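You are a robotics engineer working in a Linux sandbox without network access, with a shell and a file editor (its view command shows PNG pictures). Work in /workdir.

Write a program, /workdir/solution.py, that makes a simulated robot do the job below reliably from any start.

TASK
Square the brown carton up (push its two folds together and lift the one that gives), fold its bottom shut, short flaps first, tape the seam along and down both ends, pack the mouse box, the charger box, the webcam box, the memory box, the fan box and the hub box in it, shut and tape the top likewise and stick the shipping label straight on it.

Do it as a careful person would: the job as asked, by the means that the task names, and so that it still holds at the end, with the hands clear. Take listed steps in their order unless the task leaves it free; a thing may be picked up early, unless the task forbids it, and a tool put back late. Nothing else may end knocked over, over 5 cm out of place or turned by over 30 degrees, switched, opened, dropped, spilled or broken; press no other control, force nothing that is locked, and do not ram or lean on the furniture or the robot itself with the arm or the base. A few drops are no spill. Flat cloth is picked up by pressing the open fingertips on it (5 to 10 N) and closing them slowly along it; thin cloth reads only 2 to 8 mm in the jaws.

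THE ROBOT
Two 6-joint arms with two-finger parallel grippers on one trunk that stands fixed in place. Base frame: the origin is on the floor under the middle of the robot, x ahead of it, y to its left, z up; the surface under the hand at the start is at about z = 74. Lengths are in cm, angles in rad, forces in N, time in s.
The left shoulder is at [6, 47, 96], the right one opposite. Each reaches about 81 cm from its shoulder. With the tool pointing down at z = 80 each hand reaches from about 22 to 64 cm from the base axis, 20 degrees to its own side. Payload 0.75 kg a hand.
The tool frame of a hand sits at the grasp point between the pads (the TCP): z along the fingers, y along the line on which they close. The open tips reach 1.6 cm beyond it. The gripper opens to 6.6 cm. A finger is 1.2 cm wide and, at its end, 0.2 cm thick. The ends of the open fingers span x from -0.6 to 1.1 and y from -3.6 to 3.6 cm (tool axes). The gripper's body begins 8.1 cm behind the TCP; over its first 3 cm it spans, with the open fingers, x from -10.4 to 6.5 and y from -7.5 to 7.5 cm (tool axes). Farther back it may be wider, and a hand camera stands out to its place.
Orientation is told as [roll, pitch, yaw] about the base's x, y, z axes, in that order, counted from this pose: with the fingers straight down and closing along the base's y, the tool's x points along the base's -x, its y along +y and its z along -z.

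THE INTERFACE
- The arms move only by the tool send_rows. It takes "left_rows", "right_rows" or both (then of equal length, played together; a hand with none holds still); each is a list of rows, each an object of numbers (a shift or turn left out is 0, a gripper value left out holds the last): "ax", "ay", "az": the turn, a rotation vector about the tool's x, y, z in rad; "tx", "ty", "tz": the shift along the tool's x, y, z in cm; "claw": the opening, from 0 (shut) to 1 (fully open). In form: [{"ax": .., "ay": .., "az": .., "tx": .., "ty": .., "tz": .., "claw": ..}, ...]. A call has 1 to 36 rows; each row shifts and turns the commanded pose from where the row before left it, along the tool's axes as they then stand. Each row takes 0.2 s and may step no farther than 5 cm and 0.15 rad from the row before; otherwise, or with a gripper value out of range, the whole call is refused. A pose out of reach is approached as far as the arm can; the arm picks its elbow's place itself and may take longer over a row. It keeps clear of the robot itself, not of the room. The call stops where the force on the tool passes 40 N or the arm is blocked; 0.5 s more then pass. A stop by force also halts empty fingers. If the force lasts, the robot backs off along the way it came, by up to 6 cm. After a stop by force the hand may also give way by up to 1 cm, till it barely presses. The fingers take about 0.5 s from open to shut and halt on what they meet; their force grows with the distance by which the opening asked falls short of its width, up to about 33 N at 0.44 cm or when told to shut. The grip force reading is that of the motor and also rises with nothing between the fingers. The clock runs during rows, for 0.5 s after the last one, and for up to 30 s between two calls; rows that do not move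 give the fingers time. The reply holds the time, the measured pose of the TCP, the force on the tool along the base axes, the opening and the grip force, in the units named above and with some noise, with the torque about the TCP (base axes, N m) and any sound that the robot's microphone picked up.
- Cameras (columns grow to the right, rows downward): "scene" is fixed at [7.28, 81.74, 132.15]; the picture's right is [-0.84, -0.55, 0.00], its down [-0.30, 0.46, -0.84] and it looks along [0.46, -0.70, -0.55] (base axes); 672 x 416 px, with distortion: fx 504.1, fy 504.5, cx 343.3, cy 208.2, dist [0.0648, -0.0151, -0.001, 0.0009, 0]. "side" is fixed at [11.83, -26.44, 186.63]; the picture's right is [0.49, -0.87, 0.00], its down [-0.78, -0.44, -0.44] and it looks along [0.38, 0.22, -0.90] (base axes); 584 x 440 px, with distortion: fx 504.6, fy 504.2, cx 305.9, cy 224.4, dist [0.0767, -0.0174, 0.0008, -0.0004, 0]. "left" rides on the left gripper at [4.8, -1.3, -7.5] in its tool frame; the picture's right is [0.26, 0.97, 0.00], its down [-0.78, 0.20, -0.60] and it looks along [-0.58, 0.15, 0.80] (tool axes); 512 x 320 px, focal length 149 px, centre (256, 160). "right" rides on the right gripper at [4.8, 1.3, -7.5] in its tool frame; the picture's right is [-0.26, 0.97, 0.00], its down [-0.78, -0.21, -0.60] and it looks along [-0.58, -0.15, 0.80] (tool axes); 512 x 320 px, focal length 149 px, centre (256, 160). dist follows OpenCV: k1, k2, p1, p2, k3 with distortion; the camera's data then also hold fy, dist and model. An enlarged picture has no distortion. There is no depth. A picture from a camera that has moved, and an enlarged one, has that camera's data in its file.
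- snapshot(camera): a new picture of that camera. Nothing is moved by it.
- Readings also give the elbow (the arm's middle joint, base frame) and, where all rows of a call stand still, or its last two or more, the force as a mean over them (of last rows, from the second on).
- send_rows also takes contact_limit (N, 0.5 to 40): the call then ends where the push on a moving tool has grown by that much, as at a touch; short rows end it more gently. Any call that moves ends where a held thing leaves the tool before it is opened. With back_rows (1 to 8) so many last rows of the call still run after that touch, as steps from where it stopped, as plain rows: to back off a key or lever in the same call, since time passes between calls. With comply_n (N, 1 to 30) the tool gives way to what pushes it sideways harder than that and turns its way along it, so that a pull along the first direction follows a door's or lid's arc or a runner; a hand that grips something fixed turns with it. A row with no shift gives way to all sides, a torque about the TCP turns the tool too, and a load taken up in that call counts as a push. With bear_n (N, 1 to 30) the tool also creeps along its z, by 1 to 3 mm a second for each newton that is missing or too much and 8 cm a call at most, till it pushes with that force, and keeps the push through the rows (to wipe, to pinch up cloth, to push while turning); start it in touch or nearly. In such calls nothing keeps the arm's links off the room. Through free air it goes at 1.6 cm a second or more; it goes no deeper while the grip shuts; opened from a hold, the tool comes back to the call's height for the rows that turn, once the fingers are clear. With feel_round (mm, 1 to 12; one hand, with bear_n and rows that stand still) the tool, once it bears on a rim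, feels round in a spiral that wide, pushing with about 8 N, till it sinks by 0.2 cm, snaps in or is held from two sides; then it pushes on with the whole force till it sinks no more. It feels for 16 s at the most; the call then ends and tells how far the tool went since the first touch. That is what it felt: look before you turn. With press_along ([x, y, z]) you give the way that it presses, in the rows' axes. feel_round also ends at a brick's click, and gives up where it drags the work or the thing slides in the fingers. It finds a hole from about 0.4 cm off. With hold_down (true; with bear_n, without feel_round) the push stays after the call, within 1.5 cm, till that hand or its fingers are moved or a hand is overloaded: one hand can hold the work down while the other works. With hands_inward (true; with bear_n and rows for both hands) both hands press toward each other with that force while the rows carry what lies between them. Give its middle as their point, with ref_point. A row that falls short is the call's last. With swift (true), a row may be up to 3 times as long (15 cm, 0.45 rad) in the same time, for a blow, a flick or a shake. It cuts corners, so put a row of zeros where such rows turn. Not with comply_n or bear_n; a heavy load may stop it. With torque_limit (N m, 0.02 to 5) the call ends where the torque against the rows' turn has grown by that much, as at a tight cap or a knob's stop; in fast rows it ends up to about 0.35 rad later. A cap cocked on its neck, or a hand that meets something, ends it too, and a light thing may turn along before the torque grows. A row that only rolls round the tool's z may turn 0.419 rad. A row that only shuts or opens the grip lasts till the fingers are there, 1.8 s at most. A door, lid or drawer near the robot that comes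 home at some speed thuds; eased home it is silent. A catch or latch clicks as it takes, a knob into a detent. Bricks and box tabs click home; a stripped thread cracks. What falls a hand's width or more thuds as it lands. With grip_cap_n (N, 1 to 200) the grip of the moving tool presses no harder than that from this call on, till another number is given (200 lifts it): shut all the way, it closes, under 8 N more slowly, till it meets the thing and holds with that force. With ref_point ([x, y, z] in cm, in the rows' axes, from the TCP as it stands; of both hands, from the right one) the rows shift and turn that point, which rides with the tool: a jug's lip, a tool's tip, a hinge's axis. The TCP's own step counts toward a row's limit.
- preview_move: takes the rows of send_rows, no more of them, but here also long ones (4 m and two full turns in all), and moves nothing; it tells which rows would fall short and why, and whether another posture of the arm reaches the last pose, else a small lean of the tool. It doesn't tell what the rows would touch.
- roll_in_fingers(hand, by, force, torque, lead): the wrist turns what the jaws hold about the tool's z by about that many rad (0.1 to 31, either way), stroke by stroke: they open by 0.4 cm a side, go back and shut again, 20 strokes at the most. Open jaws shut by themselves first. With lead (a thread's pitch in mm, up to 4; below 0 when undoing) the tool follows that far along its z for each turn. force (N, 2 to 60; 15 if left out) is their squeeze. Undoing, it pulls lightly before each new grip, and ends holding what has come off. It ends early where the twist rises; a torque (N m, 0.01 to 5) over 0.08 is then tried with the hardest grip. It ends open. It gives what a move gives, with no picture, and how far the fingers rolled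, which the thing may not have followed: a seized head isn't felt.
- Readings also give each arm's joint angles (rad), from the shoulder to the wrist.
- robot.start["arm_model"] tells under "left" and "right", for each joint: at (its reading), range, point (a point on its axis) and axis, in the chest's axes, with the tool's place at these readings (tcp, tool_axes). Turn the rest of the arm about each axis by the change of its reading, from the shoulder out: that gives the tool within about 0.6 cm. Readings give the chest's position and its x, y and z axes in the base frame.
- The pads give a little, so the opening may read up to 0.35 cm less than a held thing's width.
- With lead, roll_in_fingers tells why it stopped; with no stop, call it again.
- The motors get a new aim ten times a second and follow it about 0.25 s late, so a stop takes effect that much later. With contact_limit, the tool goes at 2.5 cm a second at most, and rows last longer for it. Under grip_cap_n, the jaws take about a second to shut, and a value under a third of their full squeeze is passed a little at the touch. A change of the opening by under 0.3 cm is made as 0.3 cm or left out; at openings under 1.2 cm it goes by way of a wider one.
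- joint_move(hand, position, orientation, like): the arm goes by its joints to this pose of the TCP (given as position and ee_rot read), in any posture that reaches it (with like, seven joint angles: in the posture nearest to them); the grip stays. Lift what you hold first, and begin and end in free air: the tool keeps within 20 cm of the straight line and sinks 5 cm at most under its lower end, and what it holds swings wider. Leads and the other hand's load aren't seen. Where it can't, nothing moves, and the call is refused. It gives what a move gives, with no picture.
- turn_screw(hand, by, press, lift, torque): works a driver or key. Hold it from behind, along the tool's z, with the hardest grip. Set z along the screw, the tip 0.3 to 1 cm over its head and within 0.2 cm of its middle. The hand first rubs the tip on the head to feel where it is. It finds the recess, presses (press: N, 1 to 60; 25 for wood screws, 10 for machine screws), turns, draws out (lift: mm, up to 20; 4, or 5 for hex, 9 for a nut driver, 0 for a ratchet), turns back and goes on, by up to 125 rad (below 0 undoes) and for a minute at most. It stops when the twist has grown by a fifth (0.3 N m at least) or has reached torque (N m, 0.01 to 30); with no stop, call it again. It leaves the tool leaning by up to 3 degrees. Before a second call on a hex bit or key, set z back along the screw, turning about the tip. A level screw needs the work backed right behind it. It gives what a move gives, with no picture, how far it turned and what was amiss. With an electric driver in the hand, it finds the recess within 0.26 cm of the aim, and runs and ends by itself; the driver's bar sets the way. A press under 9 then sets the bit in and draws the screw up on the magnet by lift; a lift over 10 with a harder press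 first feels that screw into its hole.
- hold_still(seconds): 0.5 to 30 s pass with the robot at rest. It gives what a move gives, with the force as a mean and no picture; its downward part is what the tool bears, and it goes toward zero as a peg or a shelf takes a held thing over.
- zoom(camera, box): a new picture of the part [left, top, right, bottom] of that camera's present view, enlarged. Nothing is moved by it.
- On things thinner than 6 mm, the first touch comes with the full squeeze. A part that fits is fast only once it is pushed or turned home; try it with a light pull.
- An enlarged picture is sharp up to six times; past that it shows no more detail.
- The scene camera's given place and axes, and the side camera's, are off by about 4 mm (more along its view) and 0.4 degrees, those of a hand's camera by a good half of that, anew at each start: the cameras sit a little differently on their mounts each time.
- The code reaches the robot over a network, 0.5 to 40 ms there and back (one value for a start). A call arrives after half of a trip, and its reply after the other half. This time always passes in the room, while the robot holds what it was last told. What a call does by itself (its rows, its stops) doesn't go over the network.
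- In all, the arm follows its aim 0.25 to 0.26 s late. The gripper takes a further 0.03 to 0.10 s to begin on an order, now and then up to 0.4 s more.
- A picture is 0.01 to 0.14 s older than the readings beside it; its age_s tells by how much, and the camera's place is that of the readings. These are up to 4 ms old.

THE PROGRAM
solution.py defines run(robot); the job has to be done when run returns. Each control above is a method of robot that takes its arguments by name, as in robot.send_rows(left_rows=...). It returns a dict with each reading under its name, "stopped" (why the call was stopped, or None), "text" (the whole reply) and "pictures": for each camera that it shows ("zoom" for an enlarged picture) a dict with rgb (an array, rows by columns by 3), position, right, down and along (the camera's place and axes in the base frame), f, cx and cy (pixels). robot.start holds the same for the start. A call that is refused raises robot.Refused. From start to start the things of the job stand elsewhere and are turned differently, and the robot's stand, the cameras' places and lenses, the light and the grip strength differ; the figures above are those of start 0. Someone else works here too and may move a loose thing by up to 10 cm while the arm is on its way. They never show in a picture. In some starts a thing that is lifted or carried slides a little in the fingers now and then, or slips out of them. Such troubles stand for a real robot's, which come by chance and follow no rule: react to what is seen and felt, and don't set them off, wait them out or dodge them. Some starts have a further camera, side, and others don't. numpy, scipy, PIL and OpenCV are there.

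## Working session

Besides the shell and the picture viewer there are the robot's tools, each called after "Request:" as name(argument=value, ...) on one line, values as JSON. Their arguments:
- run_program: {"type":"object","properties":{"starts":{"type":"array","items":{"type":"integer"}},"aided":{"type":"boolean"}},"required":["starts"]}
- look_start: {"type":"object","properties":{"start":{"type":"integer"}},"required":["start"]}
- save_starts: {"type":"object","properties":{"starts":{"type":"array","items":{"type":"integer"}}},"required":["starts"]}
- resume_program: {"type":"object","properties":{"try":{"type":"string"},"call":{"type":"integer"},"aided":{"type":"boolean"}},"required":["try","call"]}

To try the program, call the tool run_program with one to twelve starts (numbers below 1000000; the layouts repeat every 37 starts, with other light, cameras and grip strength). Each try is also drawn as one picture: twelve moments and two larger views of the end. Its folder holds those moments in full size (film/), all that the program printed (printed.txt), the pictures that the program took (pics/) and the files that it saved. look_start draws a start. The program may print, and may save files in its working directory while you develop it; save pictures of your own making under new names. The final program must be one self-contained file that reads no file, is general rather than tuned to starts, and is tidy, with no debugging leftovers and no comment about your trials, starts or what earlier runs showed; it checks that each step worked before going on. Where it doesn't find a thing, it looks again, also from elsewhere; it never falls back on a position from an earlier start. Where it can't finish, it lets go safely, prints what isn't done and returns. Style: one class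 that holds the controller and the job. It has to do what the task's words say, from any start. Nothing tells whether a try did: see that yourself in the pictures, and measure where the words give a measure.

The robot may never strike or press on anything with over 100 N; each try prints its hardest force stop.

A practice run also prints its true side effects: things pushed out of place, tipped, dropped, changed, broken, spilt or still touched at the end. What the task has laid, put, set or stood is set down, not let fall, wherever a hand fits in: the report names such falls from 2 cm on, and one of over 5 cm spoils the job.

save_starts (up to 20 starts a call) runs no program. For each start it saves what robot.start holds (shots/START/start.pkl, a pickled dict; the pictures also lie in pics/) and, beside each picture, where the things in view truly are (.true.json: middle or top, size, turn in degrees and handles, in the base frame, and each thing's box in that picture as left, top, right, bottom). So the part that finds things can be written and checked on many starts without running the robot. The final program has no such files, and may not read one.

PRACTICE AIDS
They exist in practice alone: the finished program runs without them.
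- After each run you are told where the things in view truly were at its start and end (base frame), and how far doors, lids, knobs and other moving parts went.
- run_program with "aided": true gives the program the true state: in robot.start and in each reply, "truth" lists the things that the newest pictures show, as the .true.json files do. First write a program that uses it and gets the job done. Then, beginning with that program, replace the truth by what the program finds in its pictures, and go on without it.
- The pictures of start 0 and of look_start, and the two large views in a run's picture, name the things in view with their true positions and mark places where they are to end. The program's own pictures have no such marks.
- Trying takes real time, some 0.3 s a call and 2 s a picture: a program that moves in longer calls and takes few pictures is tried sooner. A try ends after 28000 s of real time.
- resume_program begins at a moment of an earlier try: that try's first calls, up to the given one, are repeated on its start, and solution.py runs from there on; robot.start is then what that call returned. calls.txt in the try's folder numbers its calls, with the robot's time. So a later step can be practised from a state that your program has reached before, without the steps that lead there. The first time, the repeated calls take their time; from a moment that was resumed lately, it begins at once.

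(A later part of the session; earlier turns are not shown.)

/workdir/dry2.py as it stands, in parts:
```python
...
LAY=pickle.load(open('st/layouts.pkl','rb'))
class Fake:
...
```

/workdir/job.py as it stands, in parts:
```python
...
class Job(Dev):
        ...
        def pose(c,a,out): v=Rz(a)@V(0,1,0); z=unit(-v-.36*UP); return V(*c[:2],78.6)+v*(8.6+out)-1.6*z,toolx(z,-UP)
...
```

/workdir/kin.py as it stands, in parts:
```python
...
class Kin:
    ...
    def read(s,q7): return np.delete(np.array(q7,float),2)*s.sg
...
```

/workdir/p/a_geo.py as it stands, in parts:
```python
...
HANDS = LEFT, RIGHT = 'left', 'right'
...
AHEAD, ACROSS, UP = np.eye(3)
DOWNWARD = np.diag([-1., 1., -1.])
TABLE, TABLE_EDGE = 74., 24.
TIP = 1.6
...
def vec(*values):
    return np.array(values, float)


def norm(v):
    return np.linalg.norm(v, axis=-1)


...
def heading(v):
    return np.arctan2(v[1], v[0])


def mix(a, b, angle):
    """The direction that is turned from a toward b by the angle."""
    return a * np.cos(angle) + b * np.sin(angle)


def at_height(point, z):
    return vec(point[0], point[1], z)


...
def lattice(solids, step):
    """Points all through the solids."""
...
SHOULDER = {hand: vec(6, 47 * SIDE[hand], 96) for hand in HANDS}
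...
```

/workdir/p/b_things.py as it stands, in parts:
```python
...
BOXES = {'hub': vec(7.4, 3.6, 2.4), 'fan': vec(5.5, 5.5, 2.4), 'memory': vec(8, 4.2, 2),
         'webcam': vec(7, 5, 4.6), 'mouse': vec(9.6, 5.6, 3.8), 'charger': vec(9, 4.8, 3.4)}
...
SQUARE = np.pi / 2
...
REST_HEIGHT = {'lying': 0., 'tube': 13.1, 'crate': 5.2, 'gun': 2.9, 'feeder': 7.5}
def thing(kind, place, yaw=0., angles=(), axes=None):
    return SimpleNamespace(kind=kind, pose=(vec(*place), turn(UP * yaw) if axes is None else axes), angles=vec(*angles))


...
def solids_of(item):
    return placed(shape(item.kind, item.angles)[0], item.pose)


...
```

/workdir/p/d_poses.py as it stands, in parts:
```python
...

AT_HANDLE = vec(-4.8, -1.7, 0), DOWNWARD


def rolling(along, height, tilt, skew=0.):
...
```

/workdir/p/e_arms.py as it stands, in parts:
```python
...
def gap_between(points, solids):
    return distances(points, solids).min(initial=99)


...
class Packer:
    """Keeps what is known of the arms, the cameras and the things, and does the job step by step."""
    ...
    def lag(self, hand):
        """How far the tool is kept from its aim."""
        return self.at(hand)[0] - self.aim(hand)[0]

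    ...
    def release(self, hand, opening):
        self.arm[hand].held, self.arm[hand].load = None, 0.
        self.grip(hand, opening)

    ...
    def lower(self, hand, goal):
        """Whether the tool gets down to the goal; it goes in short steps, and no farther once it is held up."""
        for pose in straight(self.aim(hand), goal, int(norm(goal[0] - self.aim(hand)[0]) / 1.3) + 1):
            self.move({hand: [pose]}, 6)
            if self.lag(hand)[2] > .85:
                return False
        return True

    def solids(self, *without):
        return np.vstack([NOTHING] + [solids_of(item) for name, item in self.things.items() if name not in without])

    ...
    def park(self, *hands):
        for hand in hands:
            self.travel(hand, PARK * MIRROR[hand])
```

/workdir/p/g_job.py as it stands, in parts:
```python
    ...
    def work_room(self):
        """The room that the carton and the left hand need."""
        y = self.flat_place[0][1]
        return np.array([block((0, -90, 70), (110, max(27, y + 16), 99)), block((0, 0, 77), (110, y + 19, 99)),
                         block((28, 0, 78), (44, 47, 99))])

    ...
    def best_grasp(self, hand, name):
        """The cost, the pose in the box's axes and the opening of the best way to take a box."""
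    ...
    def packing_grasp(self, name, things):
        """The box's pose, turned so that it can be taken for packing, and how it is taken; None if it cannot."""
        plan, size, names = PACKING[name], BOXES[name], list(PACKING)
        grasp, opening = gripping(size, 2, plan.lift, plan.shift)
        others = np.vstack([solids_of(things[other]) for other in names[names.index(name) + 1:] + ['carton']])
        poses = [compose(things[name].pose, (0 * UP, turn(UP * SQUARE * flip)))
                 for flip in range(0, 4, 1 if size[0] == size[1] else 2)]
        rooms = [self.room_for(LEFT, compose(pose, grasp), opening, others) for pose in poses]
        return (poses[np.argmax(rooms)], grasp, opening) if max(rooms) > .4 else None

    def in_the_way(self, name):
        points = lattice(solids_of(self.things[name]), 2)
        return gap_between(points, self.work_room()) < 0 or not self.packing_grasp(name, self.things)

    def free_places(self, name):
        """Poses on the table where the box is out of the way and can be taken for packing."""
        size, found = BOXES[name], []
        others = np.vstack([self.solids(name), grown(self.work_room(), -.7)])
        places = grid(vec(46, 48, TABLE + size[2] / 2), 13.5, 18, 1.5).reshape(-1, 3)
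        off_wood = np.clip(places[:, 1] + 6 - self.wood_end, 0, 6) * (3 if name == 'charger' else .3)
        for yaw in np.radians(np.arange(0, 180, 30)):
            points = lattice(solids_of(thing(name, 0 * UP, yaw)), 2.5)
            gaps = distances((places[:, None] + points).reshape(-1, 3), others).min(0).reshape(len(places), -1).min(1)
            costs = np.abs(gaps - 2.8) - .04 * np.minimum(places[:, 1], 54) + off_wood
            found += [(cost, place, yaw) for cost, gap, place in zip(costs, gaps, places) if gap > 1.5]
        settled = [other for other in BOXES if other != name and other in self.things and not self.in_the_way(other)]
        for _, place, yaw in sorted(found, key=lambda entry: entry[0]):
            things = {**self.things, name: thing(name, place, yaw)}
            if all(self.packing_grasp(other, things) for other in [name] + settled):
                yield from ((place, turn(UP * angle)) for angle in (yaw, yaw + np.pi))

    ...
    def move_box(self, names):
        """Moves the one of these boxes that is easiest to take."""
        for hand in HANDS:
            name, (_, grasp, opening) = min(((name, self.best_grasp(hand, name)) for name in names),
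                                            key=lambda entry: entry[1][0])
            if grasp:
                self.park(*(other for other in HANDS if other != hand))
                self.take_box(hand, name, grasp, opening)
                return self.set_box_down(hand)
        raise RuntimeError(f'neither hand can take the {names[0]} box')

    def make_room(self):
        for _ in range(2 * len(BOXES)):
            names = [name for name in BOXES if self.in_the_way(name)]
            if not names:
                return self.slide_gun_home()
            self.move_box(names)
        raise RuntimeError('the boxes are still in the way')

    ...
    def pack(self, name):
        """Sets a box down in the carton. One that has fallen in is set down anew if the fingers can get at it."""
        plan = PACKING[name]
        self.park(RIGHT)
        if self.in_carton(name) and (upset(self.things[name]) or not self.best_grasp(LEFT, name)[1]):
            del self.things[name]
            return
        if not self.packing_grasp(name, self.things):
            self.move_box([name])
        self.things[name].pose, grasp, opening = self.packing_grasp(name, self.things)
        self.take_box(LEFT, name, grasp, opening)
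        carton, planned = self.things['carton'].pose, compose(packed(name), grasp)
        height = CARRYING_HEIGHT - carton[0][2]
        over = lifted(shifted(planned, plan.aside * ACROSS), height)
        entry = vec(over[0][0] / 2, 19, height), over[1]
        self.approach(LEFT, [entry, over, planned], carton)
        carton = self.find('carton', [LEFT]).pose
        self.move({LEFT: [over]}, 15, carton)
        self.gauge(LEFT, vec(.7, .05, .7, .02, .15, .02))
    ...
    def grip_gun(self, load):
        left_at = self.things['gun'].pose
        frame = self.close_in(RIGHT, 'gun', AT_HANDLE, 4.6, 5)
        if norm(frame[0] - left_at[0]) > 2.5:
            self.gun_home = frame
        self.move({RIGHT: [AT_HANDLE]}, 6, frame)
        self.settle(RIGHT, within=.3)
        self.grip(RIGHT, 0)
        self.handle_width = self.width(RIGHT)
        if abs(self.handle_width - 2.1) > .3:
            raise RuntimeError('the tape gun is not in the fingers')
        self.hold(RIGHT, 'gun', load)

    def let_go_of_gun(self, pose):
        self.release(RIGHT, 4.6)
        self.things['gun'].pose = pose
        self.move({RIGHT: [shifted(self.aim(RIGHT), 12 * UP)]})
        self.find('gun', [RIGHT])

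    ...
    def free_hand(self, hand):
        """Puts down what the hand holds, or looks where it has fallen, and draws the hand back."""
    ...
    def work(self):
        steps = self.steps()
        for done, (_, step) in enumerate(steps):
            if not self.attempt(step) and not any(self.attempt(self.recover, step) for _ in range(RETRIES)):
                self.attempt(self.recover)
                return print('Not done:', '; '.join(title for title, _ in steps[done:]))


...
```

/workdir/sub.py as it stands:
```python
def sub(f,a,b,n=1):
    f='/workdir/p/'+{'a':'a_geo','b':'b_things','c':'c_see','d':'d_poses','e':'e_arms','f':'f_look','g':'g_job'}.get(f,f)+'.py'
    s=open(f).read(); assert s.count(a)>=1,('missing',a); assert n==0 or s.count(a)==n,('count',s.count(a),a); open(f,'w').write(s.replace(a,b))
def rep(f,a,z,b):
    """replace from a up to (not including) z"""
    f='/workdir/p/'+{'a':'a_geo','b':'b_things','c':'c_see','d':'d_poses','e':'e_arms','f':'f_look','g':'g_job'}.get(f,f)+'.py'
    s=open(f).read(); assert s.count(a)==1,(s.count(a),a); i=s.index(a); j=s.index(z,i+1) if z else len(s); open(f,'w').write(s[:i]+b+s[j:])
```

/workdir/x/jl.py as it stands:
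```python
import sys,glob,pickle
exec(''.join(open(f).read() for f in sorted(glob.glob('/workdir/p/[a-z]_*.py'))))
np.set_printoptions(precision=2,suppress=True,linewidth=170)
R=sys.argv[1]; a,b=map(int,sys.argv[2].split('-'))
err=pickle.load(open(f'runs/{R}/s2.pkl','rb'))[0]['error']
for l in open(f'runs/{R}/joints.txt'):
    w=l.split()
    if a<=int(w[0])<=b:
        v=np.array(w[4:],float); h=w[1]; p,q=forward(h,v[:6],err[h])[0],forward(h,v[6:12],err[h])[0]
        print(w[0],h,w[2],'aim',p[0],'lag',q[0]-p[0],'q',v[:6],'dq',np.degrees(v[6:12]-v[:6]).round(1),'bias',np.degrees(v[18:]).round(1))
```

```bash
cd /workdir; sed -i 's/^TABLE, TABLE_EDGE = 74., 24.$/TABLE, TABLE_EDGE = 74., 21./' p/a_geo.py; PYTHONPATH=. python3 - <<'E'
from sub import *
sub('g',"self.close_in(RIGHT, 'gun', AT_HANDLE, 4.6, 5)","self.close_in(RIGHT, 'gun', AT_HANDLE, ROUND_HANDLE, 5)")
sub('g',"""        self.release(RIGHT, 4.6)
        self.things['gun']""","""        self.release(RIGHT, ROUND_HANDLE)
        self.things['gun']""")
sub('d',"AT_HANDLE = vec(-4.8, -1.7, 0), DOWNWARD\n","AT_HANDLE = vec(-4.8, -1.7, 0), DOWNWARD\nROUND_HANDLE = 3.8\n")
sub('g',"""        others = np.vstack([solids_of(things[other]) for other in names[names.index(name) + 1:] + ['carton']])
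""","""        later = names[names.index(name) + 1:] + ['carton']
        others = np.vstack([solids_of(item) for other, item in things.items() if other in later])
""")
sub('g',"""    def in_the_way(self, name):
        points = lattice(solids_of(self.things[name]), 2)
        return gap_between(points, self.work_room()) < 0 or not self.packing_grasp(name, self.things)
""","""    def in_the_way(self, name, things):
        points = lattice(solids_of(things[name]), 2)
        return gap_between(points, self.work_room()) < 0 or not self.packing_grasp(name, things)
""")
sub('g',"""        settled = [other for other in BOXES if other != name and other in self.things and not self.in_the_way(other)]
""","""        rest = {other: item for other, item in self.things.items() if other != name}
        settled = [other for other in BOXES if other in rest and not self.in_the_way(other, rest)]
""")
sub('g',"things = {**self.things, name: thing(name, place, yaw)}","things = {**rest, name: thing(name, place, yaw)}")
sub('g',"if self.in_the_way(name)]","if self.in_the_way(name, self.things)]")
sub('g','''        """Moves the one of these boxes that is easiest to take."""
        for hand in HANDS:
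            name, (_, grasp, opening) = min(((name, self.best_grasp(hand, name)) for name in names),
''','''        """Moves the one of these boxes that is easiest to take; if they are hemmed in, the box nearest to them."""
        points = np.vstack([lattice(solids_of(self.things[name]), 2) for name in names])
        gaps = {name: gap_between(points, solids_of(item)) for name, item in self.things.items() if name in BOXES}
        neighbours = [[name] for name in sorted(gaps, key=gaps.get) if name not in names and gaps[name] < 6]
        for choice, hand in itertools.product([names] + neighbours, HANDS):
            name, (_, grasp, opening) = min(((name, self.best_grasp(hand, name)) for name in choice),
''')
sub('g',"""        if not self.packing_grasp(name, self.things):
            self.move_box([name])
        self.things[name].pose, grasp, opening = self.packing_grasp(name, self.things)
""","""        for _ in BOXES:
            if way := self.packing_grasp(name, self.things):
                break
            self.move_box([name])
        else:
            raise RuntimeError(f'the {name} box cannot be taken for packing')
        self.things[name].pose, grasp, opening = way
""")
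E
cat > x/mc.py <<'E'
"""mover Monte Carlo in the dry model: python3 x/mc.py seed0 seed1"""
exec(open('dry2.py').read().split("for n in [int(a)")[0])
class MC(Dry):
    def attempt(s,*a):
        try:
            for f in a: f()
        except RuntimeError as e: s.tr.append(str(e)[:40]+'@%s'%traceback.extract_tb(e.__traceback__)[-2].name); return False
        return True
    def close_in(s,hand,name,*a):
        if name in BOXES:
            s.takes+=1
            if s.takes in s.when: s.pending=name
        return Packer.close_in(s,hand,name,*a)
    def find(s,name,*a,**k):
        if name==s.pending:
            s.pending=None; it=s.things[name]
            for _ in range(50):
                d=s.rng.uniform(3,10); an=s.rng.uniform(0,7); p=it.pose[0]+d*mix(AHEAD,ACROSS,an)
                new=thing(name,p,heading(it.pose[1][:,0])+s.rng.normal(0,.06))
                mids=[lattice(solids_of(thing(name,it.pose[0]+(p-it.pose[0])*f,heading(it.pose[1][:,0]))),1.5) for f in(.33,.66)]+[lattice(solids_of(new),1.5)]
                if gap_between(np.vstack(mids),s.solids(name))>.4 and 24<p[0]<73 and min(norm((p-SHOULDER[h])[:2]) for h in HANDS)<70:
                    s.things[name]=new; s.moves.append('%s%s'%(name,p[:2].round())); break
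        return s.things[name]
    def recover(s):
        for h in HANDS: s.free_hand(h)
        s.park(*HANDS)
    def steps(s):
        S=Packer.steps(s)
        def skip():
            s.park(*HANDS); s.things['carton']=thing('crate',at_height(s.packing_place,TABLE+REST_HEIGHT['crate']),0,(0,0,0,-SQUARE,-SQUARE))
        return S[:2]+[('skip',skip)]+S[8:14]
    def play(s,paths,opening=None): Packer.play(s,paths,opening)
import io,contextlib
for seed in range(int(sys.argv[1]),int(sys.argv[2])):
    n=seed%37; r=Fake(n); p=r.p=MC(r); p.lay=copy.deepcopy(LAY[n]); p.worst={}; t=time.time()
    p.rng=np.random.default_rng(seed); p.when=set(p.rng.choice(np.arange(1,11),3,replace=False)); p.takes=0; p.pending=None; p.tr=[]; p.moves=[]
    o=io.StringIO()
    with contextlib.redirect_stdout(o): p.work()
    print(seed,'FAIL' if o.getvalue() else 'ok',p.takes,'%.0fs'%(time.time()-t),' '.join(p.moves),p.tr,flush=True)
E
nproc; (timeout 560 python3 x/mc.py 0 74 > /tmp/a.txt 2>&1 & timeout 560 python3 x/mc.py 74 148 > /tmp/b.txt 2>&1; wait); cat /tmp/a.txt /tmp/b.txt | wc -l; cat /tmp/a.txt /tmp/b.txt | grep -v '\[\]$' | cut -c1-250
```

```text
2
148
0 ok 14 5s hub[67. 57.] fan[31. 40.] ['a pose is out of reach@hover']
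1 ok 12 4s charger[40. 33.] hub[42. 50.] webcam[67. 30.] ['a pose is out of reach@hover']
2 ok 11 4s mouse[43. 30.] hub[67. 16.] fan[62. 48.] ['a pose is out of reach@hover']
3 ok 10 3s fan[63. 25.] webcam[62. 39.] memory[43. 39.] ['a pose is out of reach@hover']
5 ok 13 4s fan[57. 17.] hub[67. 47.] hub[61. 46.] ['a pose is out of reach@hover', 'a pose is out of reach@hover']
6 ok 11 3s hub[37. 59.] fan[31. 55.] memory[68. 44.] ['a pose is out of reach@hover']
9 ok 10 3s hub[64. 59.] webcam[28. 64.] charger[40. 54.] ['a pose is out of reach@hover']
12 ok 12 4s webcam[58. 30.] hub[56. 62.] charger[69. 54.] ['a pose is out of reach@hover']
15 ok 13 5s fan[48. 50.] memory[26. 59.] mouse[66. 48.] ['a pose is out of reach@hover']
16 ok 12 4s hub[40. 41.] fan[67. 53.] memory[53. 58.] ['a pose is out of reach@hover']
17 ok 11 3s memory[60. 25.] fan[48. 42.] webcam[46. 50.] ['a pose is out of reach@hover']
19 ok 10 3s hub[56. 45.] fan[29. 51.] charger[48. 47.] ['a pose is out of reach@hover']
25 ok 12 4s mouse[38. 22.] hub[67. 41.] memory[52. 29.] ['a pose is out of reach@hover']
26 ok 11 4s hub[57. 33.] fan[62. 62.] fan[58. 61.] ['a pose is out of reach@hover']
27 ok 9 2s memory[73. 47.] memory[64. 50.] webcam[55. 57.] ['a pose is out of reach@hover']
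29 ok 12 4s hub[52. 26.] fan[69. 47.] fan[35. 55.] ['a pose is out of reach@hover']
32 ok 11 4s charger[70. 31.] memory[58. 39.] webcam[56. 47.] ['there is no room for the fingers at the @move_box']
35 ok 11 3s webcam[64. 43.] fan[64. 12.] webcam[41. 57.] ['a pose is out of reach@hover']
37 ok 14 5s mouse[50. 28.] hub[68. 58.] fan[40. 41.] ['a pose is out of reach@hover']
40 ok 10 3s fan[58. 17.] hub[31. 40.] memory[54. 40.] ['a pose is out of reach@hover']
41 ok 14 5s memory[46. 62.] webcam[68. 58.] ['a pose is out of reach@hover']
42 ok 11 4s fan[58. 18.] fan[64. 48.] mouse[42. 56.] ['a pose is out of reach@hover']
43 ok 12 3s fan[31. 42.] memory[70. 45.] mouse[48. 55.] ['a pose is out of reach@hover', 'a pose is out of reach@hover']
47 ok 13 4s charger[45. 34.] fan[64. 54.] fan[66. 51.] ['a pose is out of reach@hover', 'a pose is out of reach@hover']
51 ok 12 3s hub[51. 46.] charger[67. 36.] charger[69. 33.] ['a pose is out of reach@hover', 'a pose is out of reach@hover']
52 ok 12 4s webcam[60. 15.] hub[65. 46.] fan[49. 56.] ['a pose is out of reach@hover']
54 ok 11 4s webcam[63.  9.] fan[64. 26.] webcam[53. 52.] ['a pose is out of reach@hover']
56 ok 10 3s webcam[57. -1.] webcam[49.  5.] memory[57. 48.] ['a pose is out of reach@hover']
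58 ok 12 4s webcam[66. 35.] webcam[69. 39.] webcam[61. 34.] ['a pose is out of reach@hover', 'a pose is out of reach@hover']
61 ok 11 3s fan[26. 51.] charger[68. 43.] charger[68. 35.] ['a pose is out of reach@hover', 'a pose is out of reach@hover']
62 FAIL 4 4s hub[69. 25.] ['a pose is out of reach@hover', 'neither hand can take the hub box@make_room', 'neither hand can take the hub box@make_room', 'neither hand can take the hub box@make_room', 'neither hand can take the hub box@make_room', 'ne
67 ok 11 3s hub[46. 47.] memory[55. 70.] webcam[66. 50.] ['a pose is out of reach@hover']
78 FAIL 6 5s memory[42. 26.] webcam[68. 17.] ['a pose is out of reach@hover', 'neither hand can take the webcam box@make_room', 'neither hand can take the webcam box@make_room', 'neither hand can take the webcam box@make_room', 'neither hand can take
80 ok 12 3s webcam[45. 35.] webcam[65. 62.] webcam[69. 65.] ['a pose is out of reach@hover', 'a pose is out of reach@hover']
81 ok 10 3s mouse[40. 35.] hub[63. 59.] charger[36. 46.] ['a pose is out of reach@hover']
85 ok 11 3s memory[69. 33.] hub[56. 42.] mouse[48. 61.] ['a pose is out of reach@hover']
91 ok 11 4s webcam[62.  5.] fan[65. 26.] hub[65. 39.] ['a pose is out of reach@hover']
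92 ok 13 5s mouse[39. 27.] hub[48. 51.] memory[38. 41.] ['there is no room for the fingers at the @pack']
95 ok 12 4s hub[60. 17.] mouse[44. 29.] hub[62. 13.] ['a pose is out of reach@hover', 'a pose is out of reach@hover']
97 ok 13 5s hub[51. 30.] mouse[39. 26.] fan[67. 47.] ['a pose is out of reach@hover']
102 ok 12 5s mouse[43. 31.] webcam[70. 24.] webcam[68. 32.] ['a pose is out of reach@hover']
106 ok 12 6s hub[48. 42.] memory[60. 45.] webcam[60. 53.] ['there is no room for the fingers at the @pack']
107 ok 10 3s hub[62. 24.] fan[56. 44.] charger[44. 62.] ['a pose is out of reach@hover']
109 ok 11 3s fan[69. 17.] fan[70. 25.] webcam[44. 52.] ['a pose is out of reach@hover']
111 ok 14 5s mouse[60. 16.] mouse[67. 20.] ['a pose is out of reach@hover', 'a pose is out of reach@hover']
112 ok 12 4s memory[35. 27.] webcam[61. 42.] mouse[66. 57.] ['a pose is out of reach@hover']
116 ok 11 3s mouse[25. 15.] fan[44. 46.] mouse[33. 59.] ['a pose is out of reach@hover']
117 ok 10 3s charger[28. 29.] hub[61.  9.] mouse[57. 54.] ['a pose is out of reach@hover']
118 ok 11 3s hub[66. 57.] fan[62. 53.] webcam[52. 42.] ['a pose is out of reach@hover']
122 ok 13 4s webcam[54. 34.] memory[66. 58.] memory[70. 64.] ['a pose is out of reach@hover', 'a pose is out of reach@hover']
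128 ok 11 3s fan[59. 43.] webcam[43. 53.] webcam[44. 44.] ['a pose is out of reach@hover']
130 ok 10 3s hub[61. 37.] fan[33. 54.] memory[58. 61.] ['a pose is out of reach@hover']
132 ok 12 4s fan[30. 40.] memory[66. 43.] webcam[49. 56.] ['a pose is out of reach@hover']
133 ok 11 4s fan[59. 17.] webcam[62. 19.] webcam[63. 40.] ['a pose is out of reach@hover']
134 ok 14 5s memory[63. 27.] hub[54. 55.] memory[31. 48.] ['a pose is out of reach@hover', 'there is no room for the fingers at the @pack']
139 ok 12 5s webcam[68. 22.] fan[41. 55.] memory[39. 53.] ['a pose is out of reach@hover']
143 ok 12 4s webcam[68. 14.] memory[61. 47.] webcam[64. 65.] ['a pose is out of reach@hover']
144 ok 10 3s webcam[60. 13.] hub[46. 55.] webcam[57. 54.] ['there is no room for the fingers at the @pack']
145 ok 10 3s webcam[56. 30.] fan[55. 49.] fan[59. 56.] ['a pose is out of reach@hover']
147 ok 10 3s hub[51. 18.] fan[38. 53.] mouse[61. 55.] ['a pose is out of reach@hover']
```

```bash
cd /workdir; ./build run=110_start288 from=8 to=14 v=0
```

```text
resume 110_start288 call 420
```

Request:
resume_program(try="110_start288", call=420, aided=true)

```text
start 288: the program ran to its end; ended at 1046 s after 378 calls; force stops 0; side effects: none; picture: runs/112_start288/film.png
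truly, at the start (base frame, cm): mouse box middle [37.3, 31.6, 75.9], turned 145.0 degrees; brown carton inside top [24.7, 9.0, 82.3], turned -84.0 degrees; charger box middle [59.5, 39.1, 75.7], turned 117.0 degrees; webcam box middle [54.4, 5.7, 76.3], turned -129.0 degrees; memory box middle [40.9, 48.8, 75.0], turned 78.0 degrees; fan box middle [63.4, 26.6, 75.2], turned 158.0 degrees; hub box middle [49.1, 21.9, 75.2], turned -41.0 degrees; shipping label middle [37.5, -44.7, 81.5], turned -105.0 degrees; brown carton back top flap middle [39.9, -5.4, 75.1], turned to 0.0 degrees (shut 90.0, open 0.0); brown carton back wall middle [30.9, -6.4, 75.1], turned to 178.0 degrees (shut 90.0, open 0.0); brown carton right top flap middle [39.9, -8.4, 74.5], turned to -0.0 degrees (shut 90.0, open 0.0); brown carton back bottom flap middle [21.8, -7.4, 75.1], turned to 0.0 degrees (shut 90.0, open 0.0); brown carton right bottom flap middle [22.5, -10.4, 74.5], turned to -0.0 degrees (shut 90.0, open 0.0); brown carton front top flap middle [38.2, 10.5, 74.2], turned to 0.0 degrees (shut 90.0, open 0.0); brown carton left top flap middle [37.5, 13.4, 74.8], turned to 0.0 degrees (shut 90.0, open 0.0); brown carton left wall middle [28.8, 12.5, 74.8], turned to 2.0 degrees (shut 90.0, open 0.0)
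truly, at the end (base frame, cm): brown carton middle [37.2, -1.4, 79.2], turned 179.0 degrees; mouse box middle [37.5, 3.6, 76.3], turned 179.0 degrees; brown carton inside top [37.3, 6.8, 74.8], turned 179.0 degrees; charger box middle [37.6, 4.3, 79.9], turned 179.0 degrees; webcam box middle [37.7, 12.2, 77.0], turned 87.0 degrees; memory box middle [31.2, 5.6, 75.7], turned 178.0 degrees; fan box middle [44.5, 2.7, 75.9], turned -177.0 degrees; hub box middle [43.0, 10.1, 75.9], turned -4.0 degrees; shipping label middle [37.5, -44.7, 81.5], turned -105.0 degrees; brown carton back top flap middle [37.5, 19.1, 84.5], turned to -87.5 degrees (shut 90.0, open 0.0); brown carton back wall middle [37.4, 15.0, 79.2], turned to 89.9 degrees (shut 90.0, open 0.0); brown carton left top flap middle [48.4, 6.7, 88.0], turned to 0.4 degrees (shut 90.0, open 0.0); brown carton right top flap middle [26.1, 6.9, 88.0], turned to 0.0 degrees (shut 90.0, open 0.0); brown carton back bottom flap middle [37.4, 10.9, 74.2], turned to 90.0 degrees (shut 90.0, open 0.0); brown carton left wall middle [48.5, 6.7, 79.2], turned to 90.1 degrees (shut 90.0, open 0.0); brown carton right wall middle [26.1, 7.0, 79.2], turned to 90.1 degrees (shut 90.0, open 0.0)
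truly, parts that move: brown carton back top flap turns from 90 (shut) to 0 (open) degrees: 0 at the start, -149.4 to 1.4 on the way, -87.5 at the end; brown carton back wall turns from 90 (shut) to 0 (open) degrees: 178 at the start, 45 to 178 on the way, 89.9 at the end; brown carton right top flap turns from 90 (shut) to 0 (open) degrees: -0 at the start, -0 to 0.1 on the way, 0 at the end; brown carton back bottom flap turns from 90 (shut) to 0 (open) degrees: 0 at the start, -2.8 to 90.3 on the way, 90 at the end; brown carton right bottom flap turns from 90 (shut) to 0 (open) degrees: -0 at the start, -0 to 142.7 on the way, 89.8 at the end; brown carton front top flap turns from 90 (shut) to 0 (open) degrees: 0 at the start, -153.8 to 4.1 on the way, -89.8 at the end; brown carton left top flap turns from 90 (shut) to 0 (open) degrees: 0 at the start, 0 to 0.4 on the way, 0.4 at the end; brown carton left wall turns from 90 (shut) to 0 (open) degrees: 2 at the start, 2 to 100.2 on the way, 90.1 at the end
Trouble: there is no room for the fingers at the hub box
Trouble: the fan box does not go down into the carton
```

```bash
cd /workdir; cut -c1-170 runs/112_start288/log.txt | head -24; tail -3 runs/112_start288/log.txt | cut -c1-170
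```

```text
STEP 8 pack the hub box  call 420 t 0 real 246
   425 spot hub hub [49.06 55.71 75.2 ] yaw 59.4 q1.00 c0.61 moved 0.1 | err [0.26 0.11 0.  ] -0.6 tilt 0 | hover:1271 close_in:1279 take_box:1445
   430 spot hub hub [51.57 57.44 75.2 ] yaw 59.1 q1.00 c0.49 moved 3.0 | err [0.27 0.04 0.  ] -0.9 tilt 0 | close_in:1282 take_box:1445 pack:1547
   434 spot hub hub [51.51 57.47 75.2 ] yaw 59.7 q1.00 c0.48 moved 0.1 | err [0.21 0.07 0.  ] -0.3 tilt 0 | hover:1271 close_in:1279 take_box:1445
   438 spot hub hub [51.53 57.48 75.2 ] yaw 59.5 q0.99 c0.58 moved 0.0 | err [0.23 0.08 0.  ] -0.5 tilt 0 | close_in:1282 take_box:1445 pack:1547
ERROR 8 438 RuntimeError('there is no room for the fingers at the hub box') ['pack:1547', 'take_box:1447']
RECOVER 438
   447 spot carton crate [37.61  6.06 79.2 ] yaw 0.5 [  0.   0.  -0. -87. -90.] q0.95 c0.51 moved 0.0 | err [0.18 0.11 0.  ] 0.5 bat=-88 | recover:2206 recover:2341 <gene
STEP 8 pack the hub box  call 447 t 719 real 260
   451 spot fan fan [56.42 54.24 75.2 ] yaw 58.8 q0.94 c0.65 moved 0.0 | err [0.22 0.04 0.  ] -0.2 tilt 0 | hover:1271 close_in:1279 take_box:1445
   458 spot fan fan [56.38 54.24 75.2 ] yaw 59.2 q0.97 c0.63 moved 0.0 | err [0.18 0.04 0.  ] 0.2 tilt 0 | close_in:1282 take_box:1445 move_box:1517
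   474 spot fan fan [56.78 49.83 75.2 ] yaw 0.7 q1.00 c0.64 moved 0.4 | err [0.18 0.03 0.  ] 0.7 tilt 0 | set_box_down:1476 move_box:1518 pack:1543
   478 spot hub hub [51.54 57.46 75.2 ] yaw 59.4 q1.00 c0.60 moved 0.0 | err [0.24 0.06 0.  ] -0.6 tilt 0 | hover:1271 close_in:1279 take_box:1445
   483 spot hub hub [51.54 57.43 75.2 ] yaw 59.7 q1.00 c0.65 moved 0.0 | err [0.24 0.03 0.  ] -0.3 tilt 0 | close_in:1282 take_box:1445 pack:1547
   490 spot carton crate [37.6   6.05 79.2 ] yaw 0.5 [  0.   0.  -0. -87. -90.] q0.94 c0.43 moved 0.0 | err [0.17 0.1  0.  ] 0.5 bab=90 bat=-88 baw=90 leb=90 let=0 lew=90
   494 gauge hub slid [ 0.05 -0.    0.02] [-0.3  0.5 -0. ] w 3.50 | err [ 0.1   0.22 -0.03] -0.9 tilt 25 | pack:1555
STEP 9 pack the fan box  call 517 t 785 real 293
   521 spot fan fan [56.8  49.85 75.2 ] yaw 90.2 q0.97 c0.67 moved 0.0 | err [0.2  0.05 0.  ] 0.2 tilt 0 | hover:1271 close_in:1279 take_box:1445
   528 spot fan fan [56.82 49.83 75.2 ] yaw 89.8 q0.99 c0.54 moved 0.0 | err [0.22 0.03 0.  ] -0.2 tilt 0 | close_in:1282 take_box:1445 pack:1547
   535 spot carton crate [37.6   6.04 79.2 ] yaw 0.5 [  0.   0.  -0. -87. -90.] q0.94 c0.46 moved 0.0 | err [0.17 0.09 0.  ] 0.5 bab=90 bat=-88 baw=90 leb=90 let=0 lew=90
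   539 gauge fan slid [ 0.01 -0.03 -0.05] [-0.2 -0.3 -0.2] w 5.21 | err [ 0.15  0.11 -0.06] 0.0 tilt 25 | pack:1555
ERROR 9 554 RuntimeError('the fan box does not go down into the carton') ['pack:1564', 'lower_into_carton:1577']
RECOVER 554
   569 spot fan fan [49.16 58.76 75.2 ] yaw 29.6 q0.97 c0.79 moved 0.3 | err [0.16 0.06 0.  ] -0.4 tilt 0 | set_box_down:1476 free_hand:2166 recover:2198
   773 spot carton crate [37.45  6.91 79.2 ] yaw -0.8 [  0.   0.  -0. -87. -90.] q0.92 c0.53 moved 0.1 | err [0.14 0.16 0.  ] 0.2 bab=90 bat=-88 baw=90 frb=90 leb=90 let=
   777 gauge charger slid [-0.01 -0.05  0.07] [-0.1 -0.   0.5] w 4.75 | err [ 0.13  0.14 -0.01] 0.5 tilt 0 | pack:1555
END call 798 t 1046 real 414
```

```bash
cd /workdir; cp runs/110_start288/s2.pkl runs/112_start288/; python3 x/jl.py 112_start288 540-556 | cut -c1-90;  python3 x/jl.py 112_start288 595-612 | cut -c1-90; sed -n 25,34p runs/112_start288/log.txt | cut -c1-170; ls runs/112_start288/*.jpg | sed -n 14,28p | xargs -n1 basename | tr '\n' ' '
```

```text
540 left move aim [43.38  3.37 91.8 ] lag [ 0.1  -0.17 -0.06] q [-0.99  0.67  1.1   0.42  
541 left move aim [43.39  3.35 90.6 ] lag [ 0.1  -0.14  0.06] q [-0.99  0.68  1.12  0.42  
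542 left move aim [43.4   3.34 89.4 ] lag [ 0.04 -0.12  0.04] q [-0.99  0.69  1.14  0.43  
543 left move aim [43.4   3.32 88.2 ] lag [ 0.11 -0.17  0.06] q [-0.99  0.7   1.16  0.43  
544 left move aim [43.41  3.3  87.  ] lag [ 0.09 -0.11  0.11] q [-0.99  0.72  1.17  0.44  
545 left move aim [43.42  3.28 85.8 ] lag [ 0.16 -0.19 -0.03] q [-0.99  0.74  1.18  0.45  
546 left move aim [43.43  3.26 84.6 ] lag [ 0.1  -0.09  0.06] q [-0.99  0.75  1.19  0.46  
547 left move aim [43.43  3.25 83.4 ] lag [ 0.05 -0.22 -0.08] q [-0.99  0.77  1.2   0.46  
548 left move aim [43.44  3.23 82.2 ] lag [ 0.08 -0.19 -0.17] q [-0.99  0.79  1.21  0.47  
549 left settle aim [43.44  3.23 82.2 ] lag [-0.17  0.19 -0.87] q [-0.99  0.79  1.21  0.47
550 left settle aim [43.44  3.23 82.2 ] lag [ 0.01  0.13 -0.32] q [-0.99  0.79  1.21  0.47
551 left settle aim [43.44  3.23 82.2 ] lag [0.15 0.01 0.18] q [-0.99  0.79  1.21  0.47  0
552 left move aim [43.44  3.23 82.2 ] lag [ 0.03 -0.02  0.12] q [-0.99  0.79  1.21  0.47  
553 left move aim [43.44  3.23 81.19] lag [ 0.02 -0.06  0.62] q [-0.99  0.81  1.21  0.48  
554 left move aim [43.44  3.23 80.19] lag [ 0.14 -0.22  0.89] q [-0.99  0.83  1.21  0.48  
555 left move aim [43.71  2.8  81.98] lag [ 0.13 -0.22  0.52] q [-0.99  0.81  1.17  0.47  
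556 left move aim [41.6   2.78 86.51] lag [-0.07  0.11 -0.03] q [-1.02  0.71  1.21  0.45  
597 left move aim [43.39  3.4  91.79] lag [-0.04 -0.14 -0.03] q [-0.99  0.67  1.1   0.42  
598 left move aim [43.4   3.4  90.58] lag [ 0.02 -0.21  0.04] q [-0.99  0.68  1.13  0.42  
599 left move aim [43.42  3.4  89.37] lag [ 0.   -0.12 -0.07] q [-0.99  0.69  1.14  0.43  
600 left move aim [43.43  3.4  88.16] lag [ 0.   -0.12 -0.17] q [-0.99  0.7   1.16  0.43  
601 left move aim [43.45  3.4  86.95] lag [ 0.01 -0.15 -0.09] q [-0.99  0.72  1.18  0.44  
602 left move aim [43.46  3.39 85.74] lag [ 0.03 -0.19 -0.03] q [-0.99  0.73  1.19  0.45  
603 left move aim [43.47  3.39 84.52] lag [ 0.02 -0.12 -0.1 ] q [-0.99  0.75  1.2   0.46  
604 left move aim [43.49  3.39 83.31] lag [ 0.05 -0.16 -0.05] q [-0.99  0.77  1.21  0.46  
605 left move aim [43.5   3.39 82.1 ] lag [ 0.21 -0.15 -0.11] q [-0.99  0.79  1.21  0.47  
606 left settle aim [43.5   3.39 82.1 ] lag [-0.24  0.19 -0.86] q [-0.99  0.79  1.21  0.47
607 left settle aim [43.5   3.39 82.1 ] lag [-0.06  0.05 -0.34] q [-0.99  0.79  1.21  0.47
608 left settle aim [43.5   3.39 82.1 ] lag [0.17 0.14 0.23] q [-0.99  0.79  1.21  0.47  0
609 left move aim [43.5   3.39 82.1 ] lag [0.17 0.14 0.23] q [-0.99  0.79  1.21  0.47  0.9
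610 left move aim [43.5   3.39 81.1 ] lag [ 0.27 -0.01  0.53] q [-0.99  0.81  1.22  0.48  
611 left move aim [43.5   3.39 80.1 ] lag [0.26 0.03 0.35] q [-0.99  0.82  1.22  0.49  0.9
612 left move aim [43.5   3.39 79.1 ] lag [0.22 0.11 0.11] q [-0.99  0.84  1.22  0.49  0.9
   575 spot carton crate [37.61  6.04 79.2 ] yaw 0.5 [  0.   0.  -0. -87. -90.] q0.95 c0.46 moved 0.0 | err [0.18 0.09 0.  ] 0.5 bat=-88 | recover:2206 recover:2341 <gene
STEP 9 pack the fan box  call 575 t 842 real 319
   579 spot fan fan [49.15 58.77 75.2 ] yaw 29.7 q0.97 c0.78 moved 0.0 | err [0.15 0.07 0.  ] -0.3 tilt 0 | hover:1271 close_in:1279 take_box:1445
   585 spot fan fan [49.15 58.75 75.2 ] yaw 29.5 q0.98 c0.77 moved 0.0 | err [0.15 0.05 0.  ] -0.5 tilt 0 | close_in:1282 take_box:1445 pack:1547
   592 spot carton crate [37.6   6.05 79.2 ] yaw 0.5 [  0.   0.  -0. -87. -90.] q0.94 c0.50 moved 0.0 | err [0.17 0.1  0.  ] 0.5 bab=90 bat=-88 baw=90 leb=90 let=0 lew=90
   596 gauge fan slid [-0.17 -0.02  0.1 ] [0.3 0.3 0.6] w 5.21 | err [ 0.01  0.15 -0.09] -0.1 tilt 25 | pack:1555
STEP 10 pack the memory box  call 619 t 883 real 337
   624 spot memory memory [41.1  48.89 75.  ] yaw -12.3 q1.00 c0.65 moved 0.0 | err [0.2  0.09 0.  ] -0.3 tilt 0 | hover:1271 close_in:1279 take_box:1445
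   630 spot memory memory [41.09 48.86 75.  ] yaw -12.2 q1.00 c0.64 moved 0.0 | err [0.19 0.06 0.  ] -0.2 tilt 0 | close_in:1282 take_box:1445 pack:1547
   638 spot carton crate [37.6   6.04 79.2 ] yaw 0.4 [  0.   0.  -0. -87. -90.] q0.92 c0.43 moved 0.0 | err [0.15 0.09 0.  ] 0.4 bab=90 bat=-88 baw=90 leb=90 let=0 lew=90
f0528_fan.jpg f0535_carton.jpg f0539_held.jpg f0569_fan.jpg f0575_carton.jpg f0579_fan.jpg f0585_fan.jpg f0592_carton.jpg f0596_held.jpg f0624_memory.jpg f0630_memory.jpg f0638_carton.jpg f0642_held.jpg f0667_webcam.jpg f0672_webcam.jpg 
```

```bash
cd /workdir; PYTHONPATH=. python3 - <<'E'
from sub import *
sub('e',"if self.lag(hand)[2] > .85:","if self.lag(hand)[2] > 1.2:")
E
./build v=0; python3 -c "print([(n,n%37) for n in range(300,312)])"
```

```text
[(300, 4), (301, 5), (302, 6), (303, 7), (304, 8), (305, 9), (306, 10), (307, 11), (308, 12), (309, 13), (310, 14), (311, 15)]
```

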